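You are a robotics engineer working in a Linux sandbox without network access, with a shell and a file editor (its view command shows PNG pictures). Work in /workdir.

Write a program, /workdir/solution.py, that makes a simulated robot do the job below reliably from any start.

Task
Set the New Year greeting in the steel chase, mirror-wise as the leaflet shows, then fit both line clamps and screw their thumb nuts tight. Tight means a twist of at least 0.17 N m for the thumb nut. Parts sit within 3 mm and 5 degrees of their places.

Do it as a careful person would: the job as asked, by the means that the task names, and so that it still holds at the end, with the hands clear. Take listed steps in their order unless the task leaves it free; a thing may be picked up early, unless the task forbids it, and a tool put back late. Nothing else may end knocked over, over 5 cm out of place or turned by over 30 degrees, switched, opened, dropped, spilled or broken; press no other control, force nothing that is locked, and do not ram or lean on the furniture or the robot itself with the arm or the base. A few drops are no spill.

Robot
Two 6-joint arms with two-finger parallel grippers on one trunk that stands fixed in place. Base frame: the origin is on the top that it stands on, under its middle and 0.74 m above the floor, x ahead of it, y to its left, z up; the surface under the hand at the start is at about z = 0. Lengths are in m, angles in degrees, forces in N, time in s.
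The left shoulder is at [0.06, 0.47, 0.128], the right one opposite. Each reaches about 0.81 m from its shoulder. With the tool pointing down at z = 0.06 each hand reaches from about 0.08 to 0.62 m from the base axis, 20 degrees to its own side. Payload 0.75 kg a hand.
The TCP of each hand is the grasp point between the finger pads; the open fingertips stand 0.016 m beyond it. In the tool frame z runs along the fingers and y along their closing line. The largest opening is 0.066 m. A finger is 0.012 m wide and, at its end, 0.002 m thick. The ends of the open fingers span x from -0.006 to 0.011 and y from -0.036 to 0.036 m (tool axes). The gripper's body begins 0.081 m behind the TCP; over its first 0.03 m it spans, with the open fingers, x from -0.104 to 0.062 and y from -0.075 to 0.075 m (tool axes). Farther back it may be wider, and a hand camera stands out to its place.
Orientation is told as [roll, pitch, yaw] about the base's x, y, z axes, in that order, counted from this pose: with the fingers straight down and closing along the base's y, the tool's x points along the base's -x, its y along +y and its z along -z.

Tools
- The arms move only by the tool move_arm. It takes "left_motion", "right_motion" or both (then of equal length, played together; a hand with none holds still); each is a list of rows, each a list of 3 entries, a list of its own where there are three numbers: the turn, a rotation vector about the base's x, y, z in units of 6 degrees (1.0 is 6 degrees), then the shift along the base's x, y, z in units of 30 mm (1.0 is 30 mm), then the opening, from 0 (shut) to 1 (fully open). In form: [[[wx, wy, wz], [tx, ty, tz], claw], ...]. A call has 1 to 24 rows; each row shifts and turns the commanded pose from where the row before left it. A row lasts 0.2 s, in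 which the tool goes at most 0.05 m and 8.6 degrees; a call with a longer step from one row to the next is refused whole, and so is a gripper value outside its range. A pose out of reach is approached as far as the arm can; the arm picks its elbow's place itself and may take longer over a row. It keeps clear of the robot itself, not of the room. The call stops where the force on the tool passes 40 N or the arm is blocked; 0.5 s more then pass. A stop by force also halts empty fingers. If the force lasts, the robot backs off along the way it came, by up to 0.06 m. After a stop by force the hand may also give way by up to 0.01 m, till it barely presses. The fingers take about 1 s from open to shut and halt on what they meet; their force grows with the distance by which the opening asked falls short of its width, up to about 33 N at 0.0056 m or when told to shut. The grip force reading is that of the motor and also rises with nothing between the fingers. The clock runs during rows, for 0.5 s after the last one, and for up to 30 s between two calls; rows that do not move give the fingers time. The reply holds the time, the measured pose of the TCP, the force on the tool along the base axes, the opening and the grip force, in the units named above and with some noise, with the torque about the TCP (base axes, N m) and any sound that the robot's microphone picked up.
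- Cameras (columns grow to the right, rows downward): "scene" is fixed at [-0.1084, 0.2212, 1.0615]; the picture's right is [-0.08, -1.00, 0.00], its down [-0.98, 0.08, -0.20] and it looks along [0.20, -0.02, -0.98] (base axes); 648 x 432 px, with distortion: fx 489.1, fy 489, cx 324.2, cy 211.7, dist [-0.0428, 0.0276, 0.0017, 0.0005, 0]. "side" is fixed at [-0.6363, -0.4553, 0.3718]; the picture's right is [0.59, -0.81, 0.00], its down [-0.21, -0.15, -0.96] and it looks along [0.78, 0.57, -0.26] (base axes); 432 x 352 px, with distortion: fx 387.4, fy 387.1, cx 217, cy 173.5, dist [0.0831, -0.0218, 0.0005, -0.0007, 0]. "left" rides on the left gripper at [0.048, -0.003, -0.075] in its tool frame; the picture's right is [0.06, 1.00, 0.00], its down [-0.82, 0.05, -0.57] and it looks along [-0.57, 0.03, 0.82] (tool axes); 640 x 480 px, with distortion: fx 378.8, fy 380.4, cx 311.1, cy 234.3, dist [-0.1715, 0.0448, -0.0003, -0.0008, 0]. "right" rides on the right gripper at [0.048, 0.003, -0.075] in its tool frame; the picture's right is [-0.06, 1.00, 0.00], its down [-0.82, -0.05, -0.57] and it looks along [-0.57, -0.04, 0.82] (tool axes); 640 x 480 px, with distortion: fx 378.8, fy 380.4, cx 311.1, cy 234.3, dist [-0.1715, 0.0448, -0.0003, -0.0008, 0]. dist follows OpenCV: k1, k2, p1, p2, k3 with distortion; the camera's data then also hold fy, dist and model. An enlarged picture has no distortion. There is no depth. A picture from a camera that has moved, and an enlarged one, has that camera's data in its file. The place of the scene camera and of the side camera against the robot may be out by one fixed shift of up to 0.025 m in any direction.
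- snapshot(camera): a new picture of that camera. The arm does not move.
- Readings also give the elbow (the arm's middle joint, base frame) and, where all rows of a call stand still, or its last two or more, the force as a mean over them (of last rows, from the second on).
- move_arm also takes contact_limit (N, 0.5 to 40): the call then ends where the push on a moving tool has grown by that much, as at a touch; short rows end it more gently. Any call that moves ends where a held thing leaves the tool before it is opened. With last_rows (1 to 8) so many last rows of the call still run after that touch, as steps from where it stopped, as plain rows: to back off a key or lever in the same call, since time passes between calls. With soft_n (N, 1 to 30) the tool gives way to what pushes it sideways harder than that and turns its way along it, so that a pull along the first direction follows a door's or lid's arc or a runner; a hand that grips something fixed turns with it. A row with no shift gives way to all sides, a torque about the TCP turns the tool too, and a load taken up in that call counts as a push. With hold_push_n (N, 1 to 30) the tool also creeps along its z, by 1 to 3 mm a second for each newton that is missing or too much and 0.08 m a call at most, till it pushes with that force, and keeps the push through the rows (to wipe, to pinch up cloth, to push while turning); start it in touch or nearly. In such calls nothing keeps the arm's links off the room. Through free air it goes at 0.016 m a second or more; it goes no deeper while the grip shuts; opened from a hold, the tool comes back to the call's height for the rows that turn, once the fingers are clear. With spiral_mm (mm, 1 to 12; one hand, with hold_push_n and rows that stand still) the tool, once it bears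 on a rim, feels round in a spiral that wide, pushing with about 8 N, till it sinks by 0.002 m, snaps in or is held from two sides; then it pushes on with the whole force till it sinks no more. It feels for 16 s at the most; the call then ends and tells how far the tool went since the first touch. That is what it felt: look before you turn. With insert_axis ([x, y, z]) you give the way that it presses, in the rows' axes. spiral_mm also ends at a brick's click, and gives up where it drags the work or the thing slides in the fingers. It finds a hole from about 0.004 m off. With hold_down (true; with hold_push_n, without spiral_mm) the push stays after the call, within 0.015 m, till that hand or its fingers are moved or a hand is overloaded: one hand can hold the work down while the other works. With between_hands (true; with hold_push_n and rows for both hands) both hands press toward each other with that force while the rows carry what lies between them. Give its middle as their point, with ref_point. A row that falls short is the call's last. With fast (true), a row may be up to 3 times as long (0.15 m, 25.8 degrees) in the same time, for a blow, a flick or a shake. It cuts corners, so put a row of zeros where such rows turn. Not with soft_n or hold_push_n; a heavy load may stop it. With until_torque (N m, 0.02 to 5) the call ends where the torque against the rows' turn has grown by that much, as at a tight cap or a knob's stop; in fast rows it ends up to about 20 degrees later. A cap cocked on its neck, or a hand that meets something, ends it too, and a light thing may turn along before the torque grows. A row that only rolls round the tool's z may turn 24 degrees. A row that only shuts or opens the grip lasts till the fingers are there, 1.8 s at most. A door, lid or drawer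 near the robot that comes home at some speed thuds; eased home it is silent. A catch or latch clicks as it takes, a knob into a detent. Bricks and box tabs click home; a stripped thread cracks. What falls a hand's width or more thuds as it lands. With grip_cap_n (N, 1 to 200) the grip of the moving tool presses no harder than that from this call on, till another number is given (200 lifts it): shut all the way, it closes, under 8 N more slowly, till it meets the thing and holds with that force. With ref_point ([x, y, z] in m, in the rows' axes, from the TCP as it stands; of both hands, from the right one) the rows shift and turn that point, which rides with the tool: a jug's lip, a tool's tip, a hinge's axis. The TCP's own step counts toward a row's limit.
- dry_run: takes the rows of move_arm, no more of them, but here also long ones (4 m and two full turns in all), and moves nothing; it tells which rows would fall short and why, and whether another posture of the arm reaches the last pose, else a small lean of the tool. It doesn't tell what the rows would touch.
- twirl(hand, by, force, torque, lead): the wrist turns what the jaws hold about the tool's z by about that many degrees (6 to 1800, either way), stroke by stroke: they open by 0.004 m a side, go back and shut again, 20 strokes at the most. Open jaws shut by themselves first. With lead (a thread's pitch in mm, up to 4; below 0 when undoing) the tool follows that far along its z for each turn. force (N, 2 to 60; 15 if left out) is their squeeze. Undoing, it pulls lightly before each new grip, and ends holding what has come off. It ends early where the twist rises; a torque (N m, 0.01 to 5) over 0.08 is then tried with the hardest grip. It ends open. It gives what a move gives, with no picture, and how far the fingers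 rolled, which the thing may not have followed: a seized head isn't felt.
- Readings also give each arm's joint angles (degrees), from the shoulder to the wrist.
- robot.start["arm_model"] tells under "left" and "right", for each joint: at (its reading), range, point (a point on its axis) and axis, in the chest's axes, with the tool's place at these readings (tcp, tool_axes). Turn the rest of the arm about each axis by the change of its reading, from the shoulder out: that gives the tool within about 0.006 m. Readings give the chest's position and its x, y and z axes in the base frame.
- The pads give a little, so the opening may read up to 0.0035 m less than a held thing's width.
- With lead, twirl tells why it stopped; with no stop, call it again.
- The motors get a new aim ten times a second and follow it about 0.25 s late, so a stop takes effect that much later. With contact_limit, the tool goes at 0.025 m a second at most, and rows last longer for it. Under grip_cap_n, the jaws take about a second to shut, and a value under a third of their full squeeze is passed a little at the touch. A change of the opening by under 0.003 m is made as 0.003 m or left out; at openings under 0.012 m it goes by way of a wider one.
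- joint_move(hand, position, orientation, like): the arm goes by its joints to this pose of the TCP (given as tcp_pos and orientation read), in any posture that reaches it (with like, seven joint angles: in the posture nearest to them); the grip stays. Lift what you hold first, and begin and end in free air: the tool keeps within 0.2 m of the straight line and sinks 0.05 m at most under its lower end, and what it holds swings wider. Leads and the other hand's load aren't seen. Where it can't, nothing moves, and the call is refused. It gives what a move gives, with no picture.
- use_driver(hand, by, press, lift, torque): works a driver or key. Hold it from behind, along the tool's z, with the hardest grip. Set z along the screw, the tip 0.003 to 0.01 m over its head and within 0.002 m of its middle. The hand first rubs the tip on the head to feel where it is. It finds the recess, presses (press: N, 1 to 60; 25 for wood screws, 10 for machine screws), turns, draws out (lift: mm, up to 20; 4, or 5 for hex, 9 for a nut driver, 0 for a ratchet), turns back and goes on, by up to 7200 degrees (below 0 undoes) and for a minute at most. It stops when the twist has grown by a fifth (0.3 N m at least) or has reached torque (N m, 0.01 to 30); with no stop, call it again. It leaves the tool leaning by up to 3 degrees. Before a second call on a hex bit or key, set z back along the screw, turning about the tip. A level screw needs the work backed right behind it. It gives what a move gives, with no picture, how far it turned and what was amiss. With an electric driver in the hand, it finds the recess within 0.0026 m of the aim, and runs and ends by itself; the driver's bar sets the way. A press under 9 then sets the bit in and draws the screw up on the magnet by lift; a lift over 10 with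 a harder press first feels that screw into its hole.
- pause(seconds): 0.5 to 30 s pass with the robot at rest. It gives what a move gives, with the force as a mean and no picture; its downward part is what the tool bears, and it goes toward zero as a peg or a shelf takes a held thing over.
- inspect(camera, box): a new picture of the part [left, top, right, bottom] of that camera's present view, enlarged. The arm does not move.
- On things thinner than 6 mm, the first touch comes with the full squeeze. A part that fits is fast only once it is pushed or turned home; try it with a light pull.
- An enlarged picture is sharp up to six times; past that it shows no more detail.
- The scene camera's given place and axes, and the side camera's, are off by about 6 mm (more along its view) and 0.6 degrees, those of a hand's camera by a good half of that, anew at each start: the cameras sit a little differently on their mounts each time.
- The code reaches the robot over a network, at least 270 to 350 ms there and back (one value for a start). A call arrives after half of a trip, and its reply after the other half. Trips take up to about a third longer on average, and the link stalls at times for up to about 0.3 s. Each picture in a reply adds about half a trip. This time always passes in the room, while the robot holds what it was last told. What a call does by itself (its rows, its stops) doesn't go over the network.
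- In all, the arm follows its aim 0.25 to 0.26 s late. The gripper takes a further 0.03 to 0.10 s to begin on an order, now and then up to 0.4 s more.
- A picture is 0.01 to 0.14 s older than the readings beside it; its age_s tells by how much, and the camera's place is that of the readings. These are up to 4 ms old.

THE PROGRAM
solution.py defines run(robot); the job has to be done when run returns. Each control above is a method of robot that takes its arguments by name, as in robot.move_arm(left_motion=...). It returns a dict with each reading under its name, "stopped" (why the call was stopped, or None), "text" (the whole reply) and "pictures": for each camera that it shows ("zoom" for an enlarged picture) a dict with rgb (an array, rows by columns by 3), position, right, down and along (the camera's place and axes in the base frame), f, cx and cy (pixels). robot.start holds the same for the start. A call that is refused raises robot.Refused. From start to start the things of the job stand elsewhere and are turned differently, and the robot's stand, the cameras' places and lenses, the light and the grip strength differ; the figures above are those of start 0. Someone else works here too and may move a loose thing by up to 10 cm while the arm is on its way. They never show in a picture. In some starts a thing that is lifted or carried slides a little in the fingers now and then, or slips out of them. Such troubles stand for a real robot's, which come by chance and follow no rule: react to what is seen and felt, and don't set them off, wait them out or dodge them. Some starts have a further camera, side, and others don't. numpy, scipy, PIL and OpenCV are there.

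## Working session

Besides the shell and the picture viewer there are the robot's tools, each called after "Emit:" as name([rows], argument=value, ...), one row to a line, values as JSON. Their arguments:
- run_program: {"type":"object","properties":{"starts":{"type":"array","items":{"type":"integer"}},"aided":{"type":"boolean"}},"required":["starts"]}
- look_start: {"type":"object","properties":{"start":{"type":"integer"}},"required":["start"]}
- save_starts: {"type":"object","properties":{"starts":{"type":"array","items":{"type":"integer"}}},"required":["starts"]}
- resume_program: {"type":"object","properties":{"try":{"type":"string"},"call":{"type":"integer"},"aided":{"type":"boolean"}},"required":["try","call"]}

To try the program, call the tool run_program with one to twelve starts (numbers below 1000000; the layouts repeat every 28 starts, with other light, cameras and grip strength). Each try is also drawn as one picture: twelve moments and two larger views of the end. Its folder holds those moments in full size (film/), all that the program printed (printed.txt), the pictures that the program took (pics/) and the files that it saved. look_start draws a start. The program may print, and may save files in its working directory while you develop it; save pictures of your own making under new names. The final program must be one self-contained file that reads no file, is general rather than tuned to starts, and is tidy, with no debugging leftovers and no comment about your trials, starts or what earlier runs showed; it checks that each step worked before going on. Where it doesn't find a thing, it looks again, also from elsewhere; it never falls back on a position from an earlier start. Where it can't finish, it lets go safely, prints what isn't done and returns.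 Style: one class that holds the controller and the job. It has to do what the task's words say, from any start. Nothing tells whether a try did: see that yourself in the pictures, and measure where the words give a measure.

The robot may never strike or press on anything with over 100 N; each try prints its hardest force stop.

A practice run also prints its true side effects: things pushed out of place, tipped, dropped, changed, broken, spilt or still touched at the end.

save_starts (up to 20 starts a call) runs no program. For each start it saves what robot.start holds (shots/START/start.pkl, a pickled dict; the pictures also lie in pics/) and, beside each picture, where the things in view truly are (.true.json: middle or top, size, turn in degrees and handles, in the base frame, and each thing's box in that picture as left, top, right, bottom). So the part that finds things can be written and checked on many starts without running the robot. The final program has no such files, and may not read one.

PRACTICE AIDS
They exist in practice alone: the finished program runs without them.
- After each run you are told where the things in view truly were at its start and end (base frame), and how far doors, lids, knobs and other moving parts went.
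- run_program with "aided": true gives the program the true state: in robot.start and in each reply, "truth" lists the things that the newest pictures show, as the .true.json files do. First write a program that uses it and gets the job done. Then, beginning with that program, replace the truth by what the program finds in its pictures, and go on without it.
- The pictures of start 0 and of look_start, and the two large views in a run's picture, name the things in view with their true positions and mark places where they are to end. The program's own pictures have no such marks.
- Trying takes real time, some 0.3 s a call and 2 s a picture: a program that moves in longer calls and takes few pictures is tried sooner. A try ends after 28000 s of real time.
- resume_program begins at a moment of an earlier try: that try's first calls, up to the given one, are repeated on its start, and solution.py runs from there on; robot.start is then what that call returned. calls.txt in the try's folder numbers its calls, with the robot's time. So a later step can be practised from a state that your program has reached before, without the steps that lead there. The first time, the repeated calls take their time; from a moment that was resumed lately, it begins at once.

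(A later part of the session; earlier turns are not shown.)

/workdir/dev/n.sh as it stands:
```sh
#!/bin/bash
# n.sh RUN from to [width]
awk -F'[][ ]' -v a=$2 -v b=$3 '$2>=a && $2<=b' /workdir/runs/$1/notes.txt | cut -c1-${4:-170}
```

Emit:
run_program(starts=[3,9,10,11,21,25,20,26,37,38], aided=true)

```text
start 3: the program ran to its end; ended at 959 s after 625 calls; force stops 0; side effects: none; picture: runs/029_start3/film.png
truly, at the start (base frame, m): steel type chase middle [0.147, 0.036, 0.015], turned -85.0 degrees; blank spacer middle [0.101, -0.17, 0.017], turned -67.0 degrees; letter h type middle [0.268, 0.331, 0.019], turned -90.0 degrees; letter a type middle [0.168, 0.278, 0.019], turned -90.0 degrees; letter p type middle [0.054, -0.189, 0.019], turned -67.0 degrees; letter p type middle [0.118, 0.33, 0.019], turned -90.0 degrees; letter y type middle [0.219, 0.226, 0.019], turned -90.0 degrees; blank spacer middle [0.119, 0.226, 0.017], turned -90.0 degrees; line clamp middle [0.269, 0.256, 0.013], turned -90.0 degrees; star type middle [0.075, -0.237, 0.019], turned -67.0 degrees; figure two type middle [0.121, -0.218, 0.019], turned -67.0 degrees; figure nought type middle [0.049, -0.304, 0.019], turned -67.0 degrees; figure two type middle [0.118, 0.278, 0.019], turned -90.0 degrees; figure seven type middle [0.008, -0.208, 0.019], turned -67.0 degrees; star type middle [0.168, 0.33, 0.019], turned -90.0 degrees; line clamp middle [0.157, -0.176, 0.013], turned -67.0 degrees
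truly, at the end (base frame, m): steel type chase middle [0.147, 0.037, 0.015], turned -85.0 degrees; blank spacer middle [0.164, 0.083, 0.018], turned -85.0 degrees; letter h type middle [0.171, 0.006, 0.02], turned -85.0 degrees; letter a type middle [0.169, 0.023, 0.02], turned -85.0 degrees; letter p type middle [0.168, 0.039, 0.02], turned -85.0 degrees; letter p type middle [0.167, 0.053, 0.02], turned -85.0 degrees; letter y type middle [0.166, 0.069, 0.02], turned -85.0 degrees; blank spacer middle [0.172, -0.008, 0.018], turned -85.0 degrees; line clamp middle [0.162, 0.112, 0.014], turned 95.0 degrees; star type middle [0.129, -0.003, 0.02], turned -85.0 degrees; figure two type middle [0.128, 0.016, 0.02], turned -85.0 degrees; figure nought type middle [0.127, 0.029, 0.02], turned -85.0 degrees; figure two type middle [0.125, 0.043, 0.02], turned -85.0 degrees; figure seven type middle [0.124, 0.057, 0.02], turned -85.0 degrees; star type middle [0.123, 0.074, 0.02], turned -85.0 degrees; thumb nut middle [0.161, 0.124, 0.024], turned 96.0 degrees
The greeting is set, both clamps are fitted and both nuts are tight.
worst [1.7 0.  0. ]
cpu 61 setbacks ['194:the Y is not where it was']

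start 9: the program ran to its end; ended at 1517 s after 1079 calls; force stops 0; side effects: none; picture: runs/029_start9/film.png
truly, at the start (base frame, m): steel type chase middle [0.159, 0.067, 0.015], turned -124.0 degrees; blank spacer middle [0.247, -0.156, 0.017], turned -95.0 degrees; letter h type middle [0.327, 0.371, 0.019], turned -90.0 degrees; letter a type middle [0.226, 0.319, 0.019], turned -90.0 degrees; letter p type middle [0.197, -0.151, 0.019], turned -95.0 degrees; letter p type middle [0.177, 0.371, 0.019], turned -90.0 degrees; letter y type middle [0.276, 0.267, 0.019], turned -90.0 degrees; blank spacer middle [0.176, 0.267, 0.017], turned -90.0 degrees; line clamp middle [0.326, 0.296, 0.013], turned -90.0 degrees; star type middle [0.193, -0.203, 0.019], turned -95.0 degrees; figure two type middle [0.243, -0.207, 0.019], turned -95.0 degrees; figure nought type middle [0.138, -0.25, 0.019], turned -95.0 degrees; figure two type middle [0.176, 0.319, 0.019], turned -90.0 degrees; figure seven type middle [0.148, -0.147, 0.019], turned -95.0 degrees; star type middle [0.227, 0.371, 0.019], turned -90.0 degrees; line clamp middle [0.295, -0.188, 0.013], turned -95.0 degrees
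truly, at the end (base frame, m): steel type chase middle [0.159, 0.067, 0.015], turned -124.0 degrees; blank spacer middle [0.201, 0.092, 0.018], turned -124.0 degrees; letter h type middle [0.158, 0.028, 0.02], turned -124.0 degrees; letter a type middle [0.168, 0.043, 0.02], turned -124.0 degrees; letter p type middle [0.177, 0.056, 0.02], turned -124.0 degrees; letter p type middle [0.185, 0.068, 0.02], turned -124.0 degrees; letter y type middle [0.194, 0.081, 0.02], turned -124.0 degrees; blank spacer middle [0.151, 0.017, 0.018], turned -124.0 degrees; line clamp middle [0.218, 0.117, 0.014], turned 56.0 degrees; star type middle [0.119, 0.047, 0.02], turned -124.0 degrees; figure two type middle [0.13, 0.062, 0.02], turned -124.0 degrees; figure nought type middle [0.138, 0.074, 0.02], turned -124.0 degrees; figure two type middle [0.146, 0.086, 0.02], turned -124.0 degrees; figure seven type middle [0.153, 0.097, 0.02], turned -124.0 degrees; star type middle [0.164, 0.112, 0.02], turned -124.0 degrees; line clamp middle [0.1, 0.018, 0.014], turned -124.0 degrees
The greeting is set, both clamps are fitted and both nuts are tight.
worst [1.2 0.  0. ]
cpu 69 setbacks ['709:the nut does not come tight', '854:the nut does not come tight', '1000:the nut does not come tight']

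start 10: the program ran to its end; ended at 974 s after 635 calls; force stops 0; side effects: none; picture: runs/029_start10/film.png
truly, at the start (base frame, m): steel type chase middle [0.129, 0.009, 0.015], turned -80.0 degrees; blank spacer middle [0.2, -0.188, 0.017], turned -103.0 degrees; letter h type middle [0.185, 0.326, 0.019], turned -90.0 degrees; letter a type middle [0.085, 0.274, 0.019], turned -90.0 degrees; letter p type middle [0.151, -0.177, 0.019], turned -103.0 degrees; letter p type middle [0.035, 0.326, 0.019], turned -90.0 degrees; letter y type middle [0.135, 0.222, 0.019], turned -90.0 degrees; blank spacer middle [0.035, 0.222, 0.017], turned -90.0 degrees; line clamp middle [0.185, 0.251, 0.013], turned -90.0 degrees; star type middle [0.139, -0.227, 0.019], turned -103.0 degrees; figure two type middle [0.188, -0.239, 0.019], turned -103.0 degrees; figure nought type middle [0.078, -0.267, 0.019], turned -103.0 degrees; figure two type middle [0.035, 0.274, 0.019], turned -90.0 degrees; figure seven type middle [0.102, -0.165, 0.019], turned -103.0 degrees; star type middle [0.085, 0.326, 0.019], turned -90.0 degrees; line clamp middle [0.242, -0.227, 0.013], turned -103.0 degrees
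truly, at the end (base frame, m): steel type chase middle [0.129, 0.009, 0.015], turned -80.0 degrees; blank spacer middle [0.158, -0.033, 0.018], turned -80.0 degrees; letter h type middle [0.156, -0.019, 0.02], turned -80.0 degrees; letter a type middle [0.153, -0.002, 0.02], turned -80.0 degrees; letter p type middle [0.15, 0.014, 0.02], turned -80.0 degrees; letter p type middle [0.147, 0.028, 0.02], turned -80.0 degrees; letter y type middle [0.145, 0.043, 0.02], turned -80.0 degrees; blank spacer middle [0.143, 0.057, 0.018], turned -80.0 degrees; line clamp middle [0.138, 0.085, 0.014], turned 100.0 degrees; star type middle [0.102, 0.045, 0.02], turned -80.0 degrees; figure two type middle [0.107, 0.014, 0.02], turned -80.0 degrees; figure nought type middle [0.11, 0.0, 0.02], turned -80.0 degrees; figure two type middle [0.112, -0.013, 0.02], turned -80.0 degrees; figure seven type middle [0.105, 0.027, 0.02], turned -80.0 degrees; star type middle [0.115, -0.031, 0.02], turned -80.0 degrees; line clamp middle [0.121, -0.067, 0.014], turned -80.0 degrees
The greeting is set, both clamps are fitted and both nuts are tight.
worst [1.5 0.  0. ]
cpu 53 setbacks ['430:the clamp does not go in']

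start 11: the program ran to its end; ended at 967 s after 645 calls; force stops 0; side effects: none; picture: runs/029_start11/film.png
truly, at the start (base frame, m): steel type chase middle [0.189, 0.022, 0.015], turned -102.0 degrees; blank spacer middle [0.206, -0.163, 0.017], turned -90.0 degrees; letter h type middle [0.225, 0.324, 0.019], turned -80.0 degrees; letter a type middle [0.135, 0.255, 0.019], turned -80.0 degrees; letter p type middle [0.156, -0.163, 0.019], turned -90.0 degrees; letter p type middle [0.077, 0.297, 0.019], turned -80.0 degrees; letter y type middle [0.194, 0.212, 0.019], turned -80.0 degrees; blank spacer middle [0.095, 0.195, 0.017], turned -80.0 degrees; line clamp middle [0.238, 0.25, 0.013], turned -80.0 degrees; star type middle [0.156, -0.215, 0.019], turned -90.0 degrees; figure two type middle [0.206, -0.215, 0.019], turned -90.0 degrees; figure nought type middle [0.105, -0.267, 0.019], turned -90.0 degrees; figure two type middle [0.086, 0.246, 0.019], turned -80.0 degrees; figure seven type middle [0.106, -0.163, 0.019], turned -90.0 degrees; star type middle [0.126, 0.306, 0.019], turned -80.0 degrees; line clamp middle [0.256, -0.191, 0.013], turned -90.0 degrees
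truly, at the end (base frame, m): steel type chase middle [0.189, 0.022, 0.015], turned -102.0 degrees; blank spacer middle [0.2, -0.027, 0.018], turned -102.0 degrees; letter h type middle [0.203, -0.014, 0.02], turned -101.0 degrees; letter a type middle [0.206, 0.003, 0.02], turned -101.0 degrees; letter p type middle [0.209, 0.019, 0.02], turned -101.0 degrees; letter p type middle [0.212, 0.033, 0.02], turned -100.0 degrees; letter y type middle [0.215, 0.048, 0.02], turned -100.0 degrees; blank spacer middle [0.218, 0.062, 0.018], turned -102.0 degrees; line clamp middle [0.224, 0.09, 0.014], turned 78.0 degrees; star type middle [0.16, -0.011, 0.02], turned -102.0 degrees; figure two type middle [0.164, 0.007, 0.02], turned -102.0 degrees; figure nought type middle [0.167, 0.02, 0.02], turned -102.0 degrees; figure two type middle [0.17, 0.035, 0.02], turned -102.0 degrees; figure seven type middle [0.172, 0.048, 0.02], turned -102.0 degrees; star type middle [0.176, 0.065, 0.02], turned -102.0 degrees; line clamp middle [0.153, -0.046, 0.014], turned -101.0 degrees
The greeting is set, both clamps are fitted and both nuts are tight.
worst [1.3 2.  0. ]
cpu 62 setbacks []

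start 21: the program ran to its end; ended at 989 s after 653 calls; force stops 0; side effects: none; picture: runs/029_start21/film.png
truly, at the start (base frame, m): steel type chase middle [0.266, 0.018, 0.015], turned -103.0 degrees; blank spacer middle [0.221, -0.188, 0.017], turned -95.0 degrees; letter h type middle [0.333, 0.34, 0.019], turned -97.0 degrees; letter a type middle [0.227, 0.299, 0.019], turned -97.0 degrees; letter p type middle [0.171, -0.184, 0.019], turned -95.0 degrees; letter p type middle [0.184, 0.357, 0.019], turned -97.0 degrees; letter y type middle [0.271, 0.242, 0.019], turned -97.0 degrees; blank spacer middle [0.172, 0.253, 0.017], turned -97.0 degrees; line clamp middle [0.324, 0.265, 0.013], turned -97.0 degrees; star type middle [0.166, -0.235, 0.019], turned -95.0 degrees; figure two type middle [0.216, -0.24, 0.019], turned -95.0 degrees; figure nought type middle [0.112, -0.283, 0.019], turned -95.0 degrees; figure two type middle [0.178, 0.305, 0.019], turned -97.0 degrees; figure seven type middle [0.121, -0.179, 0.019], turned -95.0 degrees; star type middle [0.233, 0.351, 0.019], turned -97.0 degrees; line clamp middle [0.268, -0.22, 0.013], turned -95.0 degrees
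truly, at the end (base frame, m): steel type chase middle [0.266, 0.018, 0.015], turned -103.0 degrees; blank spacer middle [0.276, -0.032, 0.018], turned -103.0 degrees; letter h type middle [0.28, -0.019, 0.02], turned -103.0 degrees; letter a type middle [0.284, -0.002, 0.02], turned -103.0 degrees; letter p type middle [0.29, 0.028, 0.02], turned -103.0 degrees; letter p type middle [0.287, 0.014, 0.02], turned -103.0 degrees; letter y type middle [0.294, 0.043, 0.02], turned -103.0 degrees; blank spacer middle [0.297, 0.056, 0.018], turned -103.0 degrees; line clamp middle [0.303, 0.085, 0.014], turned 77.0 degrees; star type middle [0.238, -0.014, 0.02], turned -103.0 degrees; figure two type middle [0.242, 0.003, 0.02], turned -103.0 degrees; figure nought type middle [0.245, 0.017, 0.02], turned -103.0 degrees; figure two type middle [0.247, 0.031, 0.02], turned -103.0 degrees; figure seven type middle [0.251, 0.044, 0.02], turned -103.0 degrees; star type middle [0.254, 0.061, 0.02], turned -103.0 degrees; line clamp middle [0.229, -0.049, 0.014], turned -103.0 degrees
The greeting is set, both clamps are fitted and both nuts are tight.
worst [1.4 0.  0. ]
cpu 58 setbacks ['129:the A slipped out', '384:the star slipped out']

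start 25: the program ran to its end; ended at 1001 s after 663 calls; force stops 0; side effects: none; picture: runs/029_start25/film.png
truly, at the start (base frame, m): steel type chase middle [0.16, -0.021, 0.015], turned -114.0 degrees; blank spacer middle [0.196, -0.196, 0.017], turned -91.0 degrees; letter h type middle [0.213, 0.285, 0.019], turned -102.0 degrees; letter a type middle [0.104, 0.255, 0.019], turned -102.0 degrees; letter p type middle [0.146, -0.195, 0.019], turned -91.0 degrees; letter p type middle [0.066, 0.316, 0.019], turned -102.0 degrees; letter y type middle [0.142, 0.193, 0.019], turned -102.0 degrees; blank spacer middle [0.045, 0.214, 0.017], turned -102.0 degrees; line clamp middle [0.197, 0.211, 0.013], turned -102.0 degrees; star type middle [0.145, -0.247, 0.019], turned -91.0 degrees; figure two type middle [0.195, -0.248, 0.019], turned -91.0 degrees; figure nought type middle [0.094, -0.298, 0.019], turned -91.0 degrees; figure two type middle [0.056, 0.265, 0.019], turned -102.0 degrees; figure seven type middle [0.096, -0.194, 0.019], turned -91.0 degrees; star type middle [0.115, 0.306, 0.019], turned -102.0 degrees; line clamp middle [0.246, -0.224, 0.013], turned -91.0 degrees
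truly, at the end (base frame, m): steel type chase middle [0.16, -0.021, 0.015], turned -114.0 degrees; blank spacer middle [0.16, -0.072, 0.018], turned -114.0 degrees; letter h type middle [0.166, -0.06, 0.02], turned -114.0 degrees; letter a type middle [0.173, -0.044, 0.02], turned -114.0 degrees; letter p type middle [0.179, -0.029, 0.02], turned -114.0 degrees; letter p type middle [0.185, -0.016, 0.02], turned -115.0 degrees; letter y type middle [0.191, -0.002, 0.02], turned -115.0 degrees; blank spacer middle [0.197, 0.012, 0.018], turned -113.0 degrees; line clamp middle [0.209, 0.038, 0.014], turned 67.0 degrees; star type middle [0.156, 0.023, 0.02], turned -114.0 degrees; figure two type middle [0.144, -0.005, 0.02], turned -114.0 degrees; figure nought type middle [0.138, -0.018, 0.02], turned -113.0 degrees; figure two type middle [0.133, -0.031, 0.02], turned -113.0 degrees; figure seven type middle [0.149, 0.007, 0.02], turned -114.0 degrees; star type middle [0.125, -0.047, 0.02], turned -114.0 degrees; line clamp middle [0.111, -0.08, 0.014], turned -114.0 degrees
The greeting is set, both clamps are fitted and both nuts are tight.
worst [1.4 1.  0. ]
cpu 64 setbacks ['145:the A is not where it was']

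start 20: the program ran to its end; ended at 929 s after 624 calls; force stops 0; side effects: none; picture: runs/029_start20/film.png
truly, at the start (base frame, m): steel type chase middle [0.27, 0.054, 0.015], turned -88.0 degrees; blank spacer middle [0.172, -0.105, 0.017], turned -91.0 degrees; letter h type middle [0.324, 0.351, 0.019], turned -94.0 degrees; letter a type middle [0.22, 0.306, 0.019], turned -94.0 degrees; letter p type middle [0.122, -0.104, 0.019], turned -91.0 degrees; letter p type middle [0.174, 0.361, 0.019], turned -94.0 degrees; letter y type middle [0.267, 0.251, 0.019], turned -94.0 degrees; blank spacer middle [0.167, 0.258, 0.017], turned -94.0 degrees; line clamp middle [0.318, 0.276, 0.013], turned -94.0 degrees; star type middle [0.121, -0.156, 0.019], turned -91.0 degrees; figure two type middle [0.171, -0.157, 0.019], turned -91.0 degrees; figure nought type middle [0.07, -0.206, 0.019], turned -91.0 degrees; figure two type middle [0.17, 0.309, 0.019], turned -94.0 degrees; figure seven type middle [0.073, -0.103, 0.019], turned -91.0 degrees; star type middle [0.224, 0.358, 0.019], turned -94.0 degrees; line clamp middle [0.222, -0.134, 0.013], turned -91.0 degrees
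truly, at the end (base frame, m): steel type chase middle [0.27, 0.054, 0.015], turned -88.0 degrees; blank spacer middle [0.289, 0.098, 0.018], turned -87.0 degrees; letter h type middle [0.292, 0.022, 0.02], turned -88.0 degrees; letter a type middle [0.292, 0.039, 0.02], turned -88.0 degrees; letter p type middle [0.29, 0.07, 0.02], turned -88.0 degrees; letter p type middle [0.291, 0.055, 0.02], turned -88.0 degrees; letter y type middle [0.29, 0.085, 0.02], turned -88.0 degrees; blank spacer middle [0.293, 0.009, 0.018], turned -88.0 degrees; line clamp middle [0.288, 0.128, 0.014], turned 93.0 degrees; star type middle [0.251, 0.014, 0.02], turned -88.0 degrees; figure two type middle [0.249, 0.033, 0.02], turned -88.0 degrees; figure nought type middle [0.249, 0.046, 0.02], turned -88.0 degrees; figure two type middle [0.248, 0.061, 0.02], turned -88.0 degrees; figure seven type middle [0.248, 0.075, 0.02], turned -88.0 degrees; star type middle [0.247, 0.092, 0.02], turned -88.0 degrees; line clamp middle [0.252, -0.02, 0.014], turned -87.0 degrees
The greeting is set, both clamps are fitted and both nuts are tight.
worst [1.3 1.  0. ]
cpu 59 setbacks ['422:the clamp does not go in']

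start 26: the program ran to its end; ended at 939 s after 631 calls; force stops 0; side effects: none; picture: runs/029_start26/film.png
truly, at the start (base frame, m): steel type chase middle [0.367, 0.065, 0.015], turned 95.0 degrees; blank spacer middle [0.312, 0.313, 0.017], turned 75.0 degrees; letter h type middle [0.389, -0.266, 0.019], turned 112.0 degrees; letter a type middle [0.463, -0.181, 0.019], turned 112.0 degrees; letter p type middle [0.36, 0.3, 0.019], turned 75.0 degrees; letter p type middle [0.528, -0.21, 0.019], turned 112.0 degrees; letter y type middle [0.397, -0.151, 0.019], turned 112.0 degrees; blank spacer middle [0.49, -0.114, 0.017], turned 112.0 degrees; line clamp middle [0.361, -0.196, 0.013], turned 112.0 degrees; star type middle [0.374, 0.35, 0.019], turned 75.0 degrees; figure two type middle [0.325, 0.363, 0.019], turned 75.0 degrees; figure nought type middle [0.435, 0.388, 0.019], turned 75.0 degrees; figure two type middle [0.509, -0.162, 0.019], turned 112.0 degrees; figure seven type middle [0.409, 0.287, 0.019], turned 75.0 degrees; star type middle [0.482, -0.229, 0.019], turned 112.0 degrees; line clamp middle [0.271, 0.352, 0.013], turned 75.0 degrees
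truly, at the end (base frame, m): steel type chase middle [0.367, 0.065, 0.015], turned 95.0 degrees; blank spacer middle [0.342, 0.109, 0.018], turned 95.0 degrees; letter h type middle [0.343, 0.096, 0.02], turned 95.0 degrees; letter a type middle [0.344, 0.079, 0.02], turned 95.0 degrees; letter p type middle [0.346, 0.063, 0.02], turned 95.0 degrees; letter p type middle [0.347, 0.048, 0.02], turned 95.0 degrees; letter y type middle [0.349, 0.033, 0.02], turned 95.0 degrees; blank spacer middle [0.35, 0.02, 0.018], turned 95.0 degrees; line clamp middle [0.353, -0.01, 0.014], turned -85.0 degrees; star type middle [0.391, 0.028, 0.02], turned 95.0 degrees; figure two type middle [0.389, 0.059, 0.02], turned 95.0 degrees; figure nought type middle [0.387, 0.073, 0.02], turned 95.0 degrees; figure two type middle [0.386, 0.086, 0.02], turned 95.0 degrees; figure seven type middle [0.39, 0.046, 0.02], turned 95.0 degrees; star type middle [0.384, 0.105, 0.02], turned 95.0 degrees; line clamp middle [0.381, 0.14, 0.014], turned 95.0 degrees
The greeting is set, both clamps are fitted and both nuts are tight.
worst [1.4 0.  0. ]
cpu 59 setbacks ['436:the clamp does not go in']

start 37: the program ran to its end; ended at 1615 s after 1118 calls; force stops 0; side effects: none; picture: runs/029_start37/film.png
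truly, at the start (base frame, m): steel type chase middle [0.159, 0.067, 0.015], turned -124.0 degrees; blank spacer middle [0.247, -0.156, 0.017], turned -95.0 degrees; letter h type middle [0.327, 0.37, 0.019], turned -90.0 degrees; letter a type middle [0.227, 0.319, 0.019], turned -90.0 degrees; letter p type middle [0.197, -0.151, 0.019], turned -95.0 degrees; letter p type middle [0.177, 0.371, 0.019], turned -90.0 degrees; letter y type middle [0.276, 0.267, 0.019], turned -90.0 degrees; blank spacer middle [0.176, 0.267, 0.017], turned -90.0 degrees; line clamp middle [0.326, 0.296, 0.013], turned -90.0 degrees; star type middle [0.193, -0.203, 0.019], turned -95.0 degrees; figure two type middle [0.243, -0.208, 0.019], turned -95.0 degrees; figure nought type middle [0.138, -0.251, 0.019], turned -95.0 degrees; figure two type middle [0.177, 0.319, 0.019], turned -90.0 degrees; figure seven type middle [0.148, -0.147, 0.019], turned -95.0 degrees; star type middle [0.227, 0.371, 0.019], turned -90.0 degrees; line clamp middle [0.295, -0.188, 0.013], turned -95.0 degrees
truly, at the end (base frame, m): steel type chase middle [0.158, 0.068, 0.015], turned -123.0 degrees; blank spacer middle [0.2, 0.093, 0.018], turned -123.0 degrees; letter h type middle [0.158, 0.029, 0.02], turned -123.0 degrees; letter a type middle [0.168, 0.044, 0.02], turned -123.0 degrees; letter p type middle [0.176, 0.057, 0.02], turned -123.0 degrees; letter p type middle [0.184, 0.069, 0.02], turned -123.0 degrees; letter y type middle [0.193, 0.082, 0.02], turned -123.0 degrees; blank spacer middle [0.151, 0.018, 0.018], turned -123.0 degrees; line clamp middle [0.216, 0.118, 0.014], turned 57.0 degrees; star type middle [0.119, 0.047, 0.02], turned -123.0 degrees; figure two type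 middle [0.129, 0.062, 0.02], turned -123.0 degrees; figure nought type middle [0.137, 0.074, 0.02], turned -123.0 degrees; figure two type middle [0.145, 0.086, 0.02], turned -123.0 degrees; figure seven type middle [0.153, 0.098, 0.02], turned -123.0 degrees; star type middle [0.163, 0.113, 0.02], turned -123.0 degrees; line clamp middle [0.101, 0.018, 0.014], turned -123.0 degrees
The greeting is set, both clamps are fitted and both nuts are tight.
worst [1.4 0.  0. ]
cpu 69 setbacks ['117:the A is not where it was', '704:the nut does not come tight', '852:the nut does not come tight', '997:the nut does not come tight']

start 38: the program ran to its end; ended at 960 s after 633 calls; force stops 0; side effects: none; picture: runs/029_start38/film.png
truly, at the start (base frame, m): steel type chase middle [0.129, 0.009, 0.015], turned -80.0 degrees; blank spacer middle [0.2, -0.188, 0.017], turned -103.0 degrees; letter h type middle [0.185, 0.326, 0.019], turned -90.0 degrees; letter a type middle [0.085, 0.274, 0.019], turned -90.0 degrees; letter p type middle [0.151, -0.177, 0.019], turned -103.0 degrees; letter p type middle [0.035, 0.326, 0.019], turned -90.0 degrees; letter y type middle [0.135, 0.222, 0.019], turned -90.0 degrees; blank spacer middle [0.035, 0.222, 0.017], turned -90.0 degrees; line clamp middle [0.185, 0.251, 0.013], turned -90.0 degrees; star type middle [0.139, -0.227, 0.019], turned -103.0 degrees; figure two type middle [0.188, -0.239, 0.019], turned -103.0 degrees; figure nought type middle [0.078, -0.267, 0.019], turned -103.0 degrees; figure two type middle [0.035, 0.274, 0.019], turned -90.0 degrees; figure seven type middle [0.102, -0.165, 0.019], turned -103.0 degrees; star type middle [0.085, 0.326, 0.019], turned -90.0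 degrees; line clamp middle [0.242, -0.227, 0.013], turned -103.0 degrees
truly, at the end (base frame, m): steel type chase middle [0.129, 0.009, 0.015], turned -80.0 degrees; blank spacer middle [0.158, -0.033, 0.018], turned -80.0 degrees; letter h type middle [0.156, -0.019, 0.02], turned -80.0 degrees; letter a type middle [0.153, -0.002, 0.02], turned -80.0 degrees; letter p type middle [0.15, 0.014, 0.02], turned -80.0 degrees; letter p type middle [0.147, 0.028, 0.02], turned -80.0 degrees; letter y type middle [0.145, 0.043, 0.02], turned -80.0 degrees; blank spacer middle [0.143, 0.056, 0.018], turned -80.0 degrees; line clamp middle [0.137, 0.085, 0.014], turned 100.0 degrees; star type middle [0.102, 0.045, 0.02], turned -80.0 degrees; figure two type middle [0.107, 0.014, 0.02], turned -80.0 degrees; figure nought type middle [0.11, 0.0, 0.02], turned -80.0 degrees; figure two type middle [0.112, -0.013, 0.02], turned -80.0 degrees; figure seven type middle [0.105, 0.027, 0.02], turned -80.0 degrees; star type middle [0.115, -0.031, 0.02], turned -80.0 degrees; line clamp middle [0.121, -0.067, 0.014], turned -80.0 degrees
The greeting is set, both clamps are fitted and both nuts are tight.
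worst [1.5 0.  0. ]
cpu 53 setbacks []
```

```bash
cd /workdir; grep -E "NUT|roll|WRING|SETB|STEP 1[56]|sunk|above" runs/029_start9/notes.txt | awk -F'[][ ]' '$2>470' | cut -c1-150 | head -48; grep TRUTH runs/029_start{3,9}/notes.txt
```

```text
[471 646s]   sunk/1 [-85.5  21.2  26.9   0.2  -0.3  59.9] err [0.5 0.2 3.4] F [-0.2  0.3 17.9] op 23.9
[473 650s]   roll False j -155.0 T 0.04 op 23.9
[480 662s]   NUT [-86.   20.9  26.5] chase [ 160.2   68.6 -123.4]
[481 667s]   roll False j -156.0 T 0.02 op 23.2
[488 680s]   NUT [-86.   20.9  25.7] chase [ 160.3   68.4 -123.4]
[489 687s]   roll False j -156.0 T -0.02 op 23.6
[496 699s]   NUT [-86.   20.8  24.8] chase [ 160.5   68.4 -123.4]
[497 706s]   roll False j -156.0 T 0.02 op 23.9
[504 718s]   NUT [-86.   20.8  23.8] chase [ 160.3   68.5 -123.4]
[505 725s]   roll False j -156.0 T 0.02 op 23.2
[512 737s]   NUT [-86.   20.8  22.8] chase [ 160.4   68.6 -123.3]
[513 744s]   roll False j -155.0 T 0.03 op 23.6
[520 756s]   NUT [-86.1  20.7  21.9] chase [ 160.3   68.6 -123.4]
[521 764s]   roll False j -156.0 T -0.0 op 23.6
[528 776s]   NUT [-86.1  20.7  20.9] chase [ 160.3   68.5 -123.4]
[529 778s]   roll True j 70.0 T -0.09 op 23.2
[536 786s]   NUT [-86.   20.8  21.6] chase [ 160.2   69.  -123.3]
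[541 794s]   WRING 0.45 0.07/23.6 0.07/23.2 0.17/23.2 0.30/23.2 0.45/23.6
[542 796s] STEP 16 nut
[561 822s]   above [  85.3  -21.4   33.8   -0.2   -0.1 -150.9] err [-0.6 -0.4  0.8] F [-1.6 -1.7  4.4] op 23.9
[562 824s]   sunk/1 [  85.4  -21.2   26.1    0.3    0.  -150.9] err [-0.7 -0.2  2.6] F [-5.9 -4.7 14.2] op 23.6
[564 828s]   roll False j 160.0 T 0.02 op 23.6
[571 840s]   NUT [ 86.1 -21.   26.1] chase [ 161.1   69.6 -123.4]
[572 841s]   roll False j -121.0 T 0.05 op 23.6
[580 851s]   NUT [ 86.1 -21.   25.7] chase [ 160.7   69.6 -123.4]
[581 853s]   roll False j -121.0 T 0.06 op 23.9
[591 865s]   NUT [ 86.2 -21.   25.4] chase [ 160.9   69.9 -123.4]
[592 868s]   roll True j -119.0 T 0.08 op 23.2
[599 876s]   NUT [ 86.3 -21.   25.1] chase [ 161.1   69.7 -123.3]
[600 877s]   roll False j -120.0 T 0.03 op 23.6
[608 888s]   NUT [ 86.3 -20.9  24.9] chase [ 160.9   69.6 -123.3]
[609 889s]   roll False j -120.0 T 0.05 op 23.9
[617 900s]   NUT [ 86.3 -20.9  24.7] chase [ 160.8   69.9 -123.3]
[618 901s]   roll False j -120.0 T 0.02 op 23.2
[626 912s]   NUT [ 86.3 -20.9  24.6] chase [ 160.7   69.8 -123.3]
[627 913s]   roll False j -121.0 T 0.05 op 23.2
[635 923s]   NUT [ 86.4 -20.9  24.5] chase [ 161.    69.8 -123.3]
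[636 925s]   roll False j -121.0 T 0.04 op 23.6
[644 935s]   NUT [ 86.4 -20.9  24.3] chase [ 160.9   69.8 -123.3]
[645 937s]   roll False j -120.0 T 0.07 op 23.9
[653 947s]   NUT [ 86.4 -20.9  24.3] chase [ 161.    69.9 -123.4]
[654 949s]   roll False j -121.0 T 0.0 op 23.2
[662 959s]   NUT [ 86.5 -20.9  24.1] chase [ 161.1   69.9 -123.3]
[663 960s]   roll False j -121.0 T 0.09 op 23.2
[671 971s]   NUT [ 86.5 -20.9  23.9] chase [ 161.    69.9 -123.3]
[672 972s]   roll False j -121.0 T -0.0 op 23.9
[680 982s]   NUT [ 86.5 -20.9  23.9] chase [ 161.2   69.9 -123.3]
[681 984s]   roll False j -120.0 T 0.03 op 23.6
runs/029_start3/notes.txt:[625 959s] TRUTH space:1.2/0/0 H:0.9/0/0 A:1.2/0/0 P:1.2/0/0 P:1.7/0/0 Y:1.3/0/0 space:0.5/0/0 star:0.7/0/0 7:0.8/0/0 2:0.6/0/0 0:0.7/0/0 2:0.9/0/0 star:0.7/0/0 clamp:0.6/0/0 clamp:0.9/0/0
runs/029_start9/notes.txt:[1079 1517s] TRUTH space:0.6/0/0 H:0.8/0/0 A:0.5/0/0 P:0.6/0/0 P:0.6/0/0 Y:0.5/0/0 space:0.6/0/0 star:0.9/0/0 7:0.9/0/0 2:0.9/0/0 0:0.6/0/0 2:0.7/0/0 star:1.2/0/0 clamp:0.7/0/0 clamp:0.5/0/0
```

```bash
cd /workdir; dev/n.sh 029_start9 562 600 330 | grep -v track; python - <<'E'
import pickle,numpy as np
L=pickle.load(open('/workdir/runs/029_start9/log.pkl','rb'))['log']
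for n in range(560,583):
    name,kw,r=L[n];a='left' if 'left_motion' in kw or kw.get('hand')=='left' else 'right'
    if isinstance(r,dict) and a+'_tcp_pos' in r and name!='snapshot': print(n,name,a,r[a+'_tcp_pos'],r[a+'_orientation'],r[a+'_joint angles'],len(kw.get(a+'_motion',[])))
E
```

```text
[562 824s]   sunk/1 [  85.4  -21.2   26.1    0.3    0.  -150.9] err [-0.7 -0.2  2.6] F [-5.9 -4.7 14.2] op 23.6
[564 828s]   roll False j 160.0 T 0.02 op 23.6
[570 838s]   arrive [ 0.2  0.4 -0.9] calls 1
[571 840s]   NUT [ 86.1 -21.   26.1] chase [ 161.1   69.6 -123.4]
[572 841s] TEXT ["right hand out of reach, approached as far as the arm can: row 3 (row 3: the arm would meet the robot's body; "]
[572 841s]   roll False j -121.0 T 0.05 op 23.6
[574 845s] TEXT ['right hand out of reach, approached as far as the arm can: row 7 (row 7: joint 6 at its end (1 is at the shoul']
[575 846s] TEXT ['right hand out of reach, approached as far as the arm can: row 1 (row 1: joint 6 at its end (1 is at the shoul']
[579 850s]   arrive [-0.6  1.   0.4] calls 1
[580 851s]   NUT [ 86.1 -21.   25.7] chase [ 160.7   69.6 -123.4]
[581 853s] TEXT ["right hand out of reach, approached as far as the arm can: row 3 (row 3: the arm would meet the robot's body; "]
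[581 853s]   roll False j -121.0 T 0.06 op 23.9
[583 856s] TEXT ['right hand out of reach, approached as far as the arm can: row 8 (row 8: joint 6 at its end (1 is at the shoul']
[584 858s] TEXT ['right hand out of reach, approached as far as the arm can: row 1 (row 1: joint 6 at its end (1 is at the shoul']
[590 864s]   arrive [0.3 0.1 1. ] calls 3
[591 865s]   NUT [ 86.2 -21.   25.4] chase [ 160.9   69.9 -123.4]
[592 868s] STOP stopped in row 4 (right hand): the torque grew by the amount asked; the commanded pose is 
[592 868s] TEXT ["right hand out of reach, approached as far as the arm can: row 4 (row 4: the arm would meet the robot's body; "]
[592 868s]   roll True j -119.0 T 0.08 op 23.2
[598 874s]   arrive [-0.2  0.1 -1.3] calls 1
[599 876s]   NUT [ 86.3 -21.   25.1] chase [ 161.1   69.7 -123.3]
[600 877s] TEXT ["right hand out of reach, approached as far as the arm can: row 4 (row 4: the arm would meet the robot's body; "]
[600 877s]   roll False j -120.0 T 0.03 op 23.6
561 move_arm right [0.1011, 0.006, 0.0451] [-4.2, 2.4, 87.4] [86.8, 31.2, 0.0, 80.2, -4.5, 71.0, 0.8] 1
562 move_arm right [0.1012, 0.0059, 0.0375] [-4.2, 2.8, 87.4] [86.8, 32.0, 0.0, 80.4, -4.4, 70.4, 0.8] 4
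564 move_arm right [0.1011, 0.0055, 0.0362] [2.8, -3.0, -71.9] [86.6, 31.3, 0.0, 81.8, -4.0, 68.6, 159.9] 12
565 move_arm right [0.1009, 0.0054, 0.0339] [2.9, -2.8, -72.4] [86.6, 31.5, 0.0, 82.0, -4.0, 68.1, 160.5] 1
566 move_arm right [0.0998, 0.0052, 0.062] [2.7, -2.3, -71.9] [86.6, 29.1, 0.0, 80.4, -3.5, 71.6, 159.5] 2
567 joint_move right [0.1032, 0.004, 0.0703] [4.1, 1.2, -113.1] [86.6, 27.7, 0.0, 81.0, -4.6, 71.6, -158.8] 0
568 move_arm right [0.1024, 0.004, 0.0511] [4.6, 0.3, -112.6] [86.7, 29.7, 0.0, 81.7, -4.7, 69.9, -159.0] 2
570 move_arm right [0.1012, 0.0054, 0.0399] [4.5, 0.4, -112.6] [86.9, 30.8, 0.0, 82.1, -4.7, 68.4, -158.7] 1
571 move_arm right [0.1009, 0.0054, 0.0392] [4.5, 0.3, -112.6] [86.9, 30.8, 0.0, 82.2, -4.7, 68.3, -158.7] 1
572 move_arm right [0.1007, 0.0055, 0.0391] [3.3, 3.0, -150.5] [86.9, 30.8, 0.0, 82.2, -4.7, 68.2, -120.8] 23
573 move_arm right [0.1007, 0.0058, 0.0389] [3.2, 3.1, -150.9] [86.9, 30.8, 0.0, 82.2, -4.7, 68.1, -120.3] 1
574 move_arm right [0.0983, 0.0031, 0.0277] [2.1, 0.2, -97.9] [86.2, 30.5, 0.0, 85.0, -2.3, 64.4, -175.0] 24
575 move_arm right [0.099, 0.0027, 0.0277] [2.2, 0.2, -97.6] [86.2, 30.4, 0.0, 85.1, -2.5, 64.4, -175.1] 12
576 joint_move right [0.1023, 0.0018, 0.0492] [4.9, -1.4, -112.3] [86.6, 30.5, 0.0, 80.6, -4.4, 71.8, -159.6] 0
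577 move_arm right [0.1019, 0.0058, 0.0495] [4.3, 0.2, -112.7] [86.7, 30.1, 0.0, 81.2, -4.4, 69.9, -159.1] 2
579 move_arm right [0.1009, 0.0043, 0.0382] [4.5, 0.0, -112.4] [86.9, 30.9, 0.0, 82.2, -4.6, 68.4, -159.1] 1
580 move_arm right [0.1004, 0.0044, 0.0371] [4.4, 0.0, -112.2] [86.9, 30.9, 0.0, 82.3, -4.5, 68.2, -159.2] 1
581 move_arm right [0.0999, 0.0049, 0.037] [3.4, 2.9, -150.3] [87.0, 30.9, 0.0, 82.3, -4.7, 68.1, -120.9] 23
582 move_arm right [0.1, 0.0038, 0.035] [3.8, 2.7, -150.9] [87.0, 31.2, 0.0, 82.3, -4.7, 68.3, -120.3] 1
```

```bash
cd /workdir; grep -c "out of reach" runs/02[4-9]*/notes.txt | grep -v ":0"; grep -h "out of reach" runs/02[4-9]*/notes.txt | sed 's/^\[[0-9]* [0-9]*s\]//' | sed 's/row [0-9]*/row N/g' | cut -c1-140 | sort | uniq -c | sort -rn | head; sed -n 572,575p runs/029_start9/calls.txt | cut -c1-400; grep -n "out of reach" runs/02[4-9]*/notes.txt | grep -vE "029_start(9|37)" | cut -c1-190 | head -20
```

```text
runs/024_start38/notes.txt:2
runs/027_start1/notes.txt:1
runs/028_start0/notes.txt:7
runs/029_start37/notes.txt:187
runs/029_start9/notes.txt:167
    206  TEXT ['right hand out of reach, approached as far as the arm can: row N (row N: joint 6 at its end (1 is at the shoul']
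    151  TEXT ["right hand out of reach, approached as far as the arm can: row N (row N: the arm would meet the robot's body; "]
      6  TEXT ["left hand out of reach, approached as far as the arm can: row N (row N: the arm would meet the robot's body; s"]
      1  TEXT ["right hand out of reach, approached as far as the arm can: row N (row N: the arm would meet the robot's body"]
572 841.2 s move_arm
573 842.4 s move_arm
574 844.7 s move_arm
575 845.8 s move_arm
runs/024_start38/notes.txt:74:[236 366s] TEXT ["left hand out of reach, approached as far as the arm can: row 4 (row 4: the arm would meet the robot's body; s"]
runs/024_start38/notes.txt:170:[537 879s] TEXT ["left hand out of reach, approached as far as the arm can: row 2 (row 2: the arm would meet the robot's body; s"]
runs/027_start1/notes.txt:98:[220 312s] TEXT ["left hand out of reach, approached as far as the arm can: row 6 (row 6: the arm would meet the robot's body; s"]
runs/028_start0/notes.txt:76:[281 466s] TEXT ["left hand out of reach, approached as far as the arm can: row 4 (row 4: the arm would meet the robot's body; s"]
runs/028_start0/notes.txt:106:[399 660s] TEXT ["left hand out of reach, approached as far as the arm can: row 7 (row 7: the arm would meet the robot's body; s"]
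runs/028_start0/notes.txt:184:[673 1109s] TEXT ["right hand out of reach, approached as far as the arm can: row 2 (row 2: the arm would meet the robot's body; "]
runs/028_start0/notes.txt:185:[674 1110s] TEXT ["right hand out of reach, approached as far as the arm can: row 1 (row 1: the arm would meet the robot's body; "]
runs/028_start0/notes.txt:342:[1164 1900s] TEXT ["right hand out of reach, approached as far as the arm can: row 20 (row 20: the arm would meet the robot's body"]
runs/028_start0/notes.txt:343:[1165 1902s] TEXT ["right hand out of reach, approached as far as the arm can: row 1 (row 1: the arm would meet the robot's body; "]
runs/028_start0/notes.txt:365:[1251 2056s] TEXT ["left hand out of reach, approached as far as the arm can: row 7 (row 7: the arm would meet the robot's body; s"]
```

```bash
cd /workdir; for r in 10 20 26; do n=$(grep "does not go in" runs/029_start$r/notes.txt | head -1 | sed 's/^\[\([0-9]*\).*/\1/'); echo == $r; dev/n.sh 029_start$r $((n-12)) $((n+22)) 200 | grep -vE "track|spot"; done
```

```text
== 10
[422 547s]   above [ 75.1 -21.3  32.7  -0.1   2.    0. ] err [ 1.3 -0.2 -0.8] F [ 8.3 -2.5  0.2] op 17.4
[424 560s] STOP stopped in row 2 (right hand): it sank and bears again, or is held from two sides; the com
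[424 560s] TEXT ['the right tool went since the first touch: [-0.0004, -0.0027, -0.0141]']
[424 560s]   sunk/2 [ 73.6 -21.9  16.    0.    3.    0. ] err [0. 0. 0.] F [ 2.9 -0.   3.7] op 17.4
[428 586s] TEXT ['the right tool went since the first touch: [-0.0005, 0.0, -0.0011]']
[430 588s] SETBACK the clamp does not go in
[430 588s]   sunk/4 [ 74.4 -21.7  54.5   0.    0.7   0.1] err [1.1 0.  0.5] F [ 8.3 -2.5 -3.6] op 17.4
[430 588s] STEP 14 clamp
[436 594s]   above [ 72.9 -21.2  33.6  -0.1   2.3   0.2] err [-0.8 -0.1  0.1] F [-2.2  0.7  4.4] op 17.4
[437 595s]   sunk/1 [ 73.  -20.8  24.   -0.    2.4   0.2] err [-0.7  0.2  0.5] F [-1.4  0.1  3.8] op 17.4
[439 599s]   release [ 73.6 -21.1  11.3  -0.2   0.5  -0. ] err [ 0.1 -0.1  2.8] F [12.  -3.4  4.9] op 17.4
[442 602s]   PLACED clamp [ 0.3  0.2  0.   0.  -0.6 -0.1] chase [129.6   7.8 -79.8]
[442 602s] STEP 15 nut
[446 609s]  plan left nut cost 1.3 head -0 tilt 0 [134.8 323.9]
[452 617s]   arrive [-0.3 -1.4  0.1] calls 1
== 20
[416 528s]   above [ 73.6 -20.8  33.7   0.1   2.4   0. ] err [-0.1  0.1  0.2] F [ 7.8 -3.4  0.7] op 17.3
[418 536s] STOP stopped in row 2 (right hand): it sank and bears again, or is held from two sides; the com
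[418 536s] TEXT ['the right tool went since the first touch: [0.0001, -0.0022, -0.0059]']
[418 536s]   sunk/2 [ 75.7 -21.6  24.6   0.1   3.3   0. ] err [0. 0. 0.] F [ 5.7 -4.  -3.4] op 17.3
[422 554s] STOP stopped in row 2 (right hand): it sank and bears again, or is held from two sides; the com
[422 554s] TEXT ['the right tool went since the first touch: [-0.0001, 0.001, -0.0021]']
[422 554s] SETBACK the clamp does not go in
[422 554s]   sunk/2 [ 73.5 -20.6  15.9   0.3   0.4  -0.2] err [0. 0. 0.] F [-8.1  3.6  7.6] op 17.3
[423 555s] STEP 14 clamp
[429 561s]   above [ 72.5 -21.   34.4   0.2   2.6   0.2] err [-1.1 -0.1  0.9] F [-2.6  1.6  2.7] op 17.3
[430 562s]   sunk/1 [ 74.3 -21.1  24.3   0.    2.5  -0.1] err [ 0.6 -0.1  0.8] F [-0.7  0.3  2.6] op 17.3
[433 570s]   sunk/1 [ 73.7 -21.   13.7  -0.    0.3  -0.1] err [0.1 0.  3.2] F [11.9 -5.5  1. ] op 17.3
[434 571s]   release [ 73.6 -20.9  13.6  -0.    0.2   0. ] err [-0.   0.1  5.1] F [-2.3  0.8 15.3] op 17.3
[437 574s]   PLACED clamp [-0.4 -0.1  0.1  0.  -0.1  0.1] chase [268.6  55.8 -87.6]
[437 574s] STEP 15 nut
[441 581s]  plan left nut cost 0.2 head -0 tilt 0 [272.2 357. ]
== 26
[425 563s]   picked [ 0.4  0.  -1. ] op 17.3 N 29.8
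[432 572s]   above [ 73.3 -20.6  33.5  -0.1   2.3  -0.1] err [-0.4  0.4  0. ] F [4.4 4.4 1.3] op 17.3
[434 584s] TEXT ['the left tool went since the first touch: [-0.0093, -0.0034, 0.0]']
[436 586s] SETBACK the clamp does not go in
[436 586s]   sunk/4 [ 67.9 -12.   62.9  -0.8   3.2  -0.3] err [-1.2  0.7  7.9] F [3.1 2.4 1.5] op 17.3
[436 586s] STEP 14 clamp
[442 592s]   above [ 73.8 -21.   33.    0.2   2.3   0.1] err [ 0.1 -0.1 -0.5] F [1.2 0.6 3.1] op 17.3
[443 593s]   sunk/1 [ 73.8 -21.7  23.5   0.    2.4   0.1] err [ 0.2 -0.7  0. ] F [-1.2 -1.6  3.3] op 17.3
[445 598s]   release [ 73.5 -21.2  11.6  -0.2   0.   -0.2] err [-0.2 -0.1  3.1] F [13.   9.3  4.2] op 17.3
[448 601s]   PLACED clamp [-0.5 -0.1  0.1  0.  -0.1 -0.2] chase [363.8  65.   95.4]
[448 601s] STEP 15 nut
[452 607s]  plan right nut cost 1.4 head -0 tilt 0 [ 433.2 -247.8]
[458 616s]   arrive [-0.2 -0.5 -0.8] calls 1
```

```bash
cd /workdir; python - <<'E'
import pickle,numpy as np
for run,ns in (('028_start0',(281,399,673,1164,1251)),('027_start1',(220,)),('024_start38',(236,537))):
  L=pickle.load(open(f'/workdir/runs/{run}/log.pkl','rb'))['log']
  if isinstance(L,list): L=dict(enumerate(L,1))
  for n in ns:
    name,kw,r=L[n];a='left' if 'left_motion' in kw else 'right'
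    k=n-1
    while not(isinstance(L[k][2],dict) and a+'_tcp_pos' in L[k][2]): k-=1
    p0=np.array(L[k][2][a+'_tcp_pos'])*1e3;rows=kw[a+'_motion'];d=np.sum([x[1] for x in rows],0)*30
    print(run,n,len(rows),'from',p0,'want',(p0+d).round(),'got',np.array(r[a+'_tcp_pos'])*1e3,r[a+'_orientation'],'dt',round(r['time_s']-L[k][2]['time_s'],1),r['stopped'])
E
```

```text
028_start0 281 11 from [ 51.5 331.2 104.8] want [ 63. 360. 104.] got [ 55.2 338.8 105.1] [1.3, 0.9, -32.4] dt 1.7 None
028_start0 399 8 from [ 74.8 348.  105.8] want [ 99. 361. 105.] got [ 96.9 357.8 105.8] [0.6, 1.0, 33.1] dt 2.2 None
028_start0 673 5 from [-179.4  -55.4   59. ] want [-180.  -54.  147.] got [-179.6  -56.2   74.7] [1.3, 17.6, 33.3] dt 4.9 None
028_start0 1164 24 from [  99.1 -333.3  106. ] want [  68. -331.  105.] got [  75.7 -331.4  101.3] [1.1, 0.3, 139.5] dt 8.4 None
028_start0 1251 8 from [ 80.1 348.8 106.8] want [ 37. 354. 106.] got [ 43.8 353.  106.3] [-0.1, -1.2, 178.5] dt 2.3 None
027_start1 220 18 from [39.6 86.5 71.5] want [54. 56. 59.] got [45.7 78.5 69.7] [1.3, 4.6, -61.6] dt 4.0 None
024_start38 236 4 from [ 26.  308.7 106.7] want [104. 365. 105.] got [ 96.3 356.  106.5] [5.6, -0.7, -82.5] dt 5.0 None
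024_start38 537 4 from [ 58.3 356.4 108.9] want [ 54. 360. 109.] got [ 56.2 357.4 109. ] [-3.6, -3.1, 2.1] dt 1.3 None
```

```bash
cd /workdir; for r in runs/029_start*; do echo -n "${r#runs/029_}: "; grep -E "NUT|WRING|roll True|sunk.*op 2[34]" $r/notes.txt | awk '/sunk/{gsub(/[][]/," "); printf " sunk%s ", $6} /NUT/{gsub(/[][]/," "); z=$6} /roll True/{printf "T@%s ", z} /WRING/{printf "W@%s=%s(%d) |", z, $4, NF-4}' | cut -c1-330; echo; done
```

```text
start10:  sunk26.1 T@20.4 W@20.9=0.4(3) | sunk26.8 T@20.6 W@20.9=0.31(11) |

start11:  sunk26.8 T@20.9 W@21.7=0.37(16) | sunk26. T@20.7 W@20.9=0.33(5) |

start20:  sunk26.4 T@21.1 W@21.3=0.46(6) | sunk26.2 T@20.9 W@20.9=0.33(5) |

start21:  sunk26.4 T@20.5 W@21.6=0.39(6) | sunk25.8 T@20.9 W@21.=0.38(6) |

start25:  sunk26.9 T@20.4 W@21.5=0.33(6) | sunk25.9 T@20.4 W@21.3=0.35(5) |

start26:  sunk26.5 T@21. W@21.=0.38(6) | sunk26.3 T@20.5 W@21.4=0.36(1) |

start3:  sunk26.5 T@20.5 W@20.9=0.37(5) | sunk25.9 T@20.7 W@20.9=0.32(1) |

start37:  sunk26.7 T@21. W@21.5=0.41(5) | sunk25.6 T@19.5 W@21.3=0.12(24) |T@20.7 T@20.4 W@21.3=0.26(11) |

start38:  sunk26.2 T@20.4 W@21.=0.34(11) | sunk26.8 T@20.7 W@21.=0.25(11) |

start9:  sunk26.9 T@20.9 W@21.6=0.45(5) | sunk26.1 T@25.4 T@19.2 T@19.4 W@21.3=0.24(11) |
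```

```bash
cd /workdir; grep -h WRING runs/029_start{38,9,37,26,3,10,11}/notes.txt | sed 's#/2[0-9]\.[0-9]##g' | cut -c1-170; grep -h "picked.*op 2[34]" runs/029_start{38,9,37,26,3,10,11}/notes.txt
```

```text
[529 764s]   WRING 0.34 0.11 0.19 0.29 0.24 0.31 0.21 0.13 0.11 0.14 0.20 0.34
[628 952s]   WRING 0.25 0.21 0.17 0.16 0.08 0.06 0.16 0.25 0.17 0.18 0.13 0.12
[541 794s]   WRING 0.45 0.07 0.07 0.17 0.30 0.45
[1074 1507s]   WRING 0.24 0.25 0.14 0.09 0.07 0.05 0.03 -0.05 0.06 -0.03 -0.05 -0.03
[532 810s]   WRING 0.41 0.12 0.12 0.29 0.28 0.41
[1073 1552s]   WRING 0.12 0.12 0.12 0.10 0.10 0.11 0.10 0.10 0.09 0.08 0.06 0.07 0.08 0.07 0.05 0.06 0.10 0.07 0.05 0.01 0.07 0.02 0.04 0.08 0.03
[1113 1604s]   WRING 0.26 0.26 0.17 0.09 0.03 0.01 0.08 0.03 -0.04 -0.02 -0.01 -0.02
[539 768s]   WRING 0.38 0.26 0.25 0.15 0.08 0.19 0.38
[626 931s]   WRING 0.36 0.36
[533 781s]   WRING 0.37 0.18 0.14 0.11 0.20 0.37
[620 950s]   WRING 0.32 0.32
[530 778s]   WRING 0.4 0.19 0.31 0.40
[630 966s]   WRING 0.31 0.29 0.28 0.24 0.22 0.01 0.05 0.15 0.31 0.23 0.27 0.11
[548 782s]   WRING 0.37 0.03 0.01 0.01 0.05 0.01 0.03 0.01 0.08 0.05 0.09 0.08 0.11 0.13 0.30 0.31 0.37
[640 958s]   WRING 0.33 0.12 0.21 0.30 0.29 0.33
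[445 590s]   picked [-0.   0.  -0.6] op 24.0 N 20.1
[542 781s]   picked [-0.8  0.  -0.8] op 23.4 N 20.3
[463 635s]   picked [ 0.2  0.  -0.8] op 23.9 N 32.9
[554 812s]   picked [-0.1  0.  -0.7] op 23.9 N 32.9
[454 646s]   picked [ 0.2  0.  -0.9] op 23.8 N 32.8
[545 828s]   picked [ 0.3  0.  -0.4] op 23.7 N 32.8
[460 617s]   picked [-0.5  0.  -0.8] op 23.6 N 29.5
[552 784s]   picked [-0.3  0.  -1.9] op 23.1 N 30.0
[455 622s]   picked [ 0.7  0.  -1.2] op 23.9 N 33.2
[546 798s]   picked [ 0.6  0.  -1.7] op 23.6 N 32.9
[454 619s]   picked [-0.2  0.  -1. ] op 23.8 N 33.4
[546 799s]   picked [0.1 0.  0.2] op 23.3 N 32.8
[459 612s]   picked [ 0.2  0.  -1.1] op 23.7 N 25.4
[561 800s]   picked [-0.2  0.  -1.3] op 24.1 N 26.5
```

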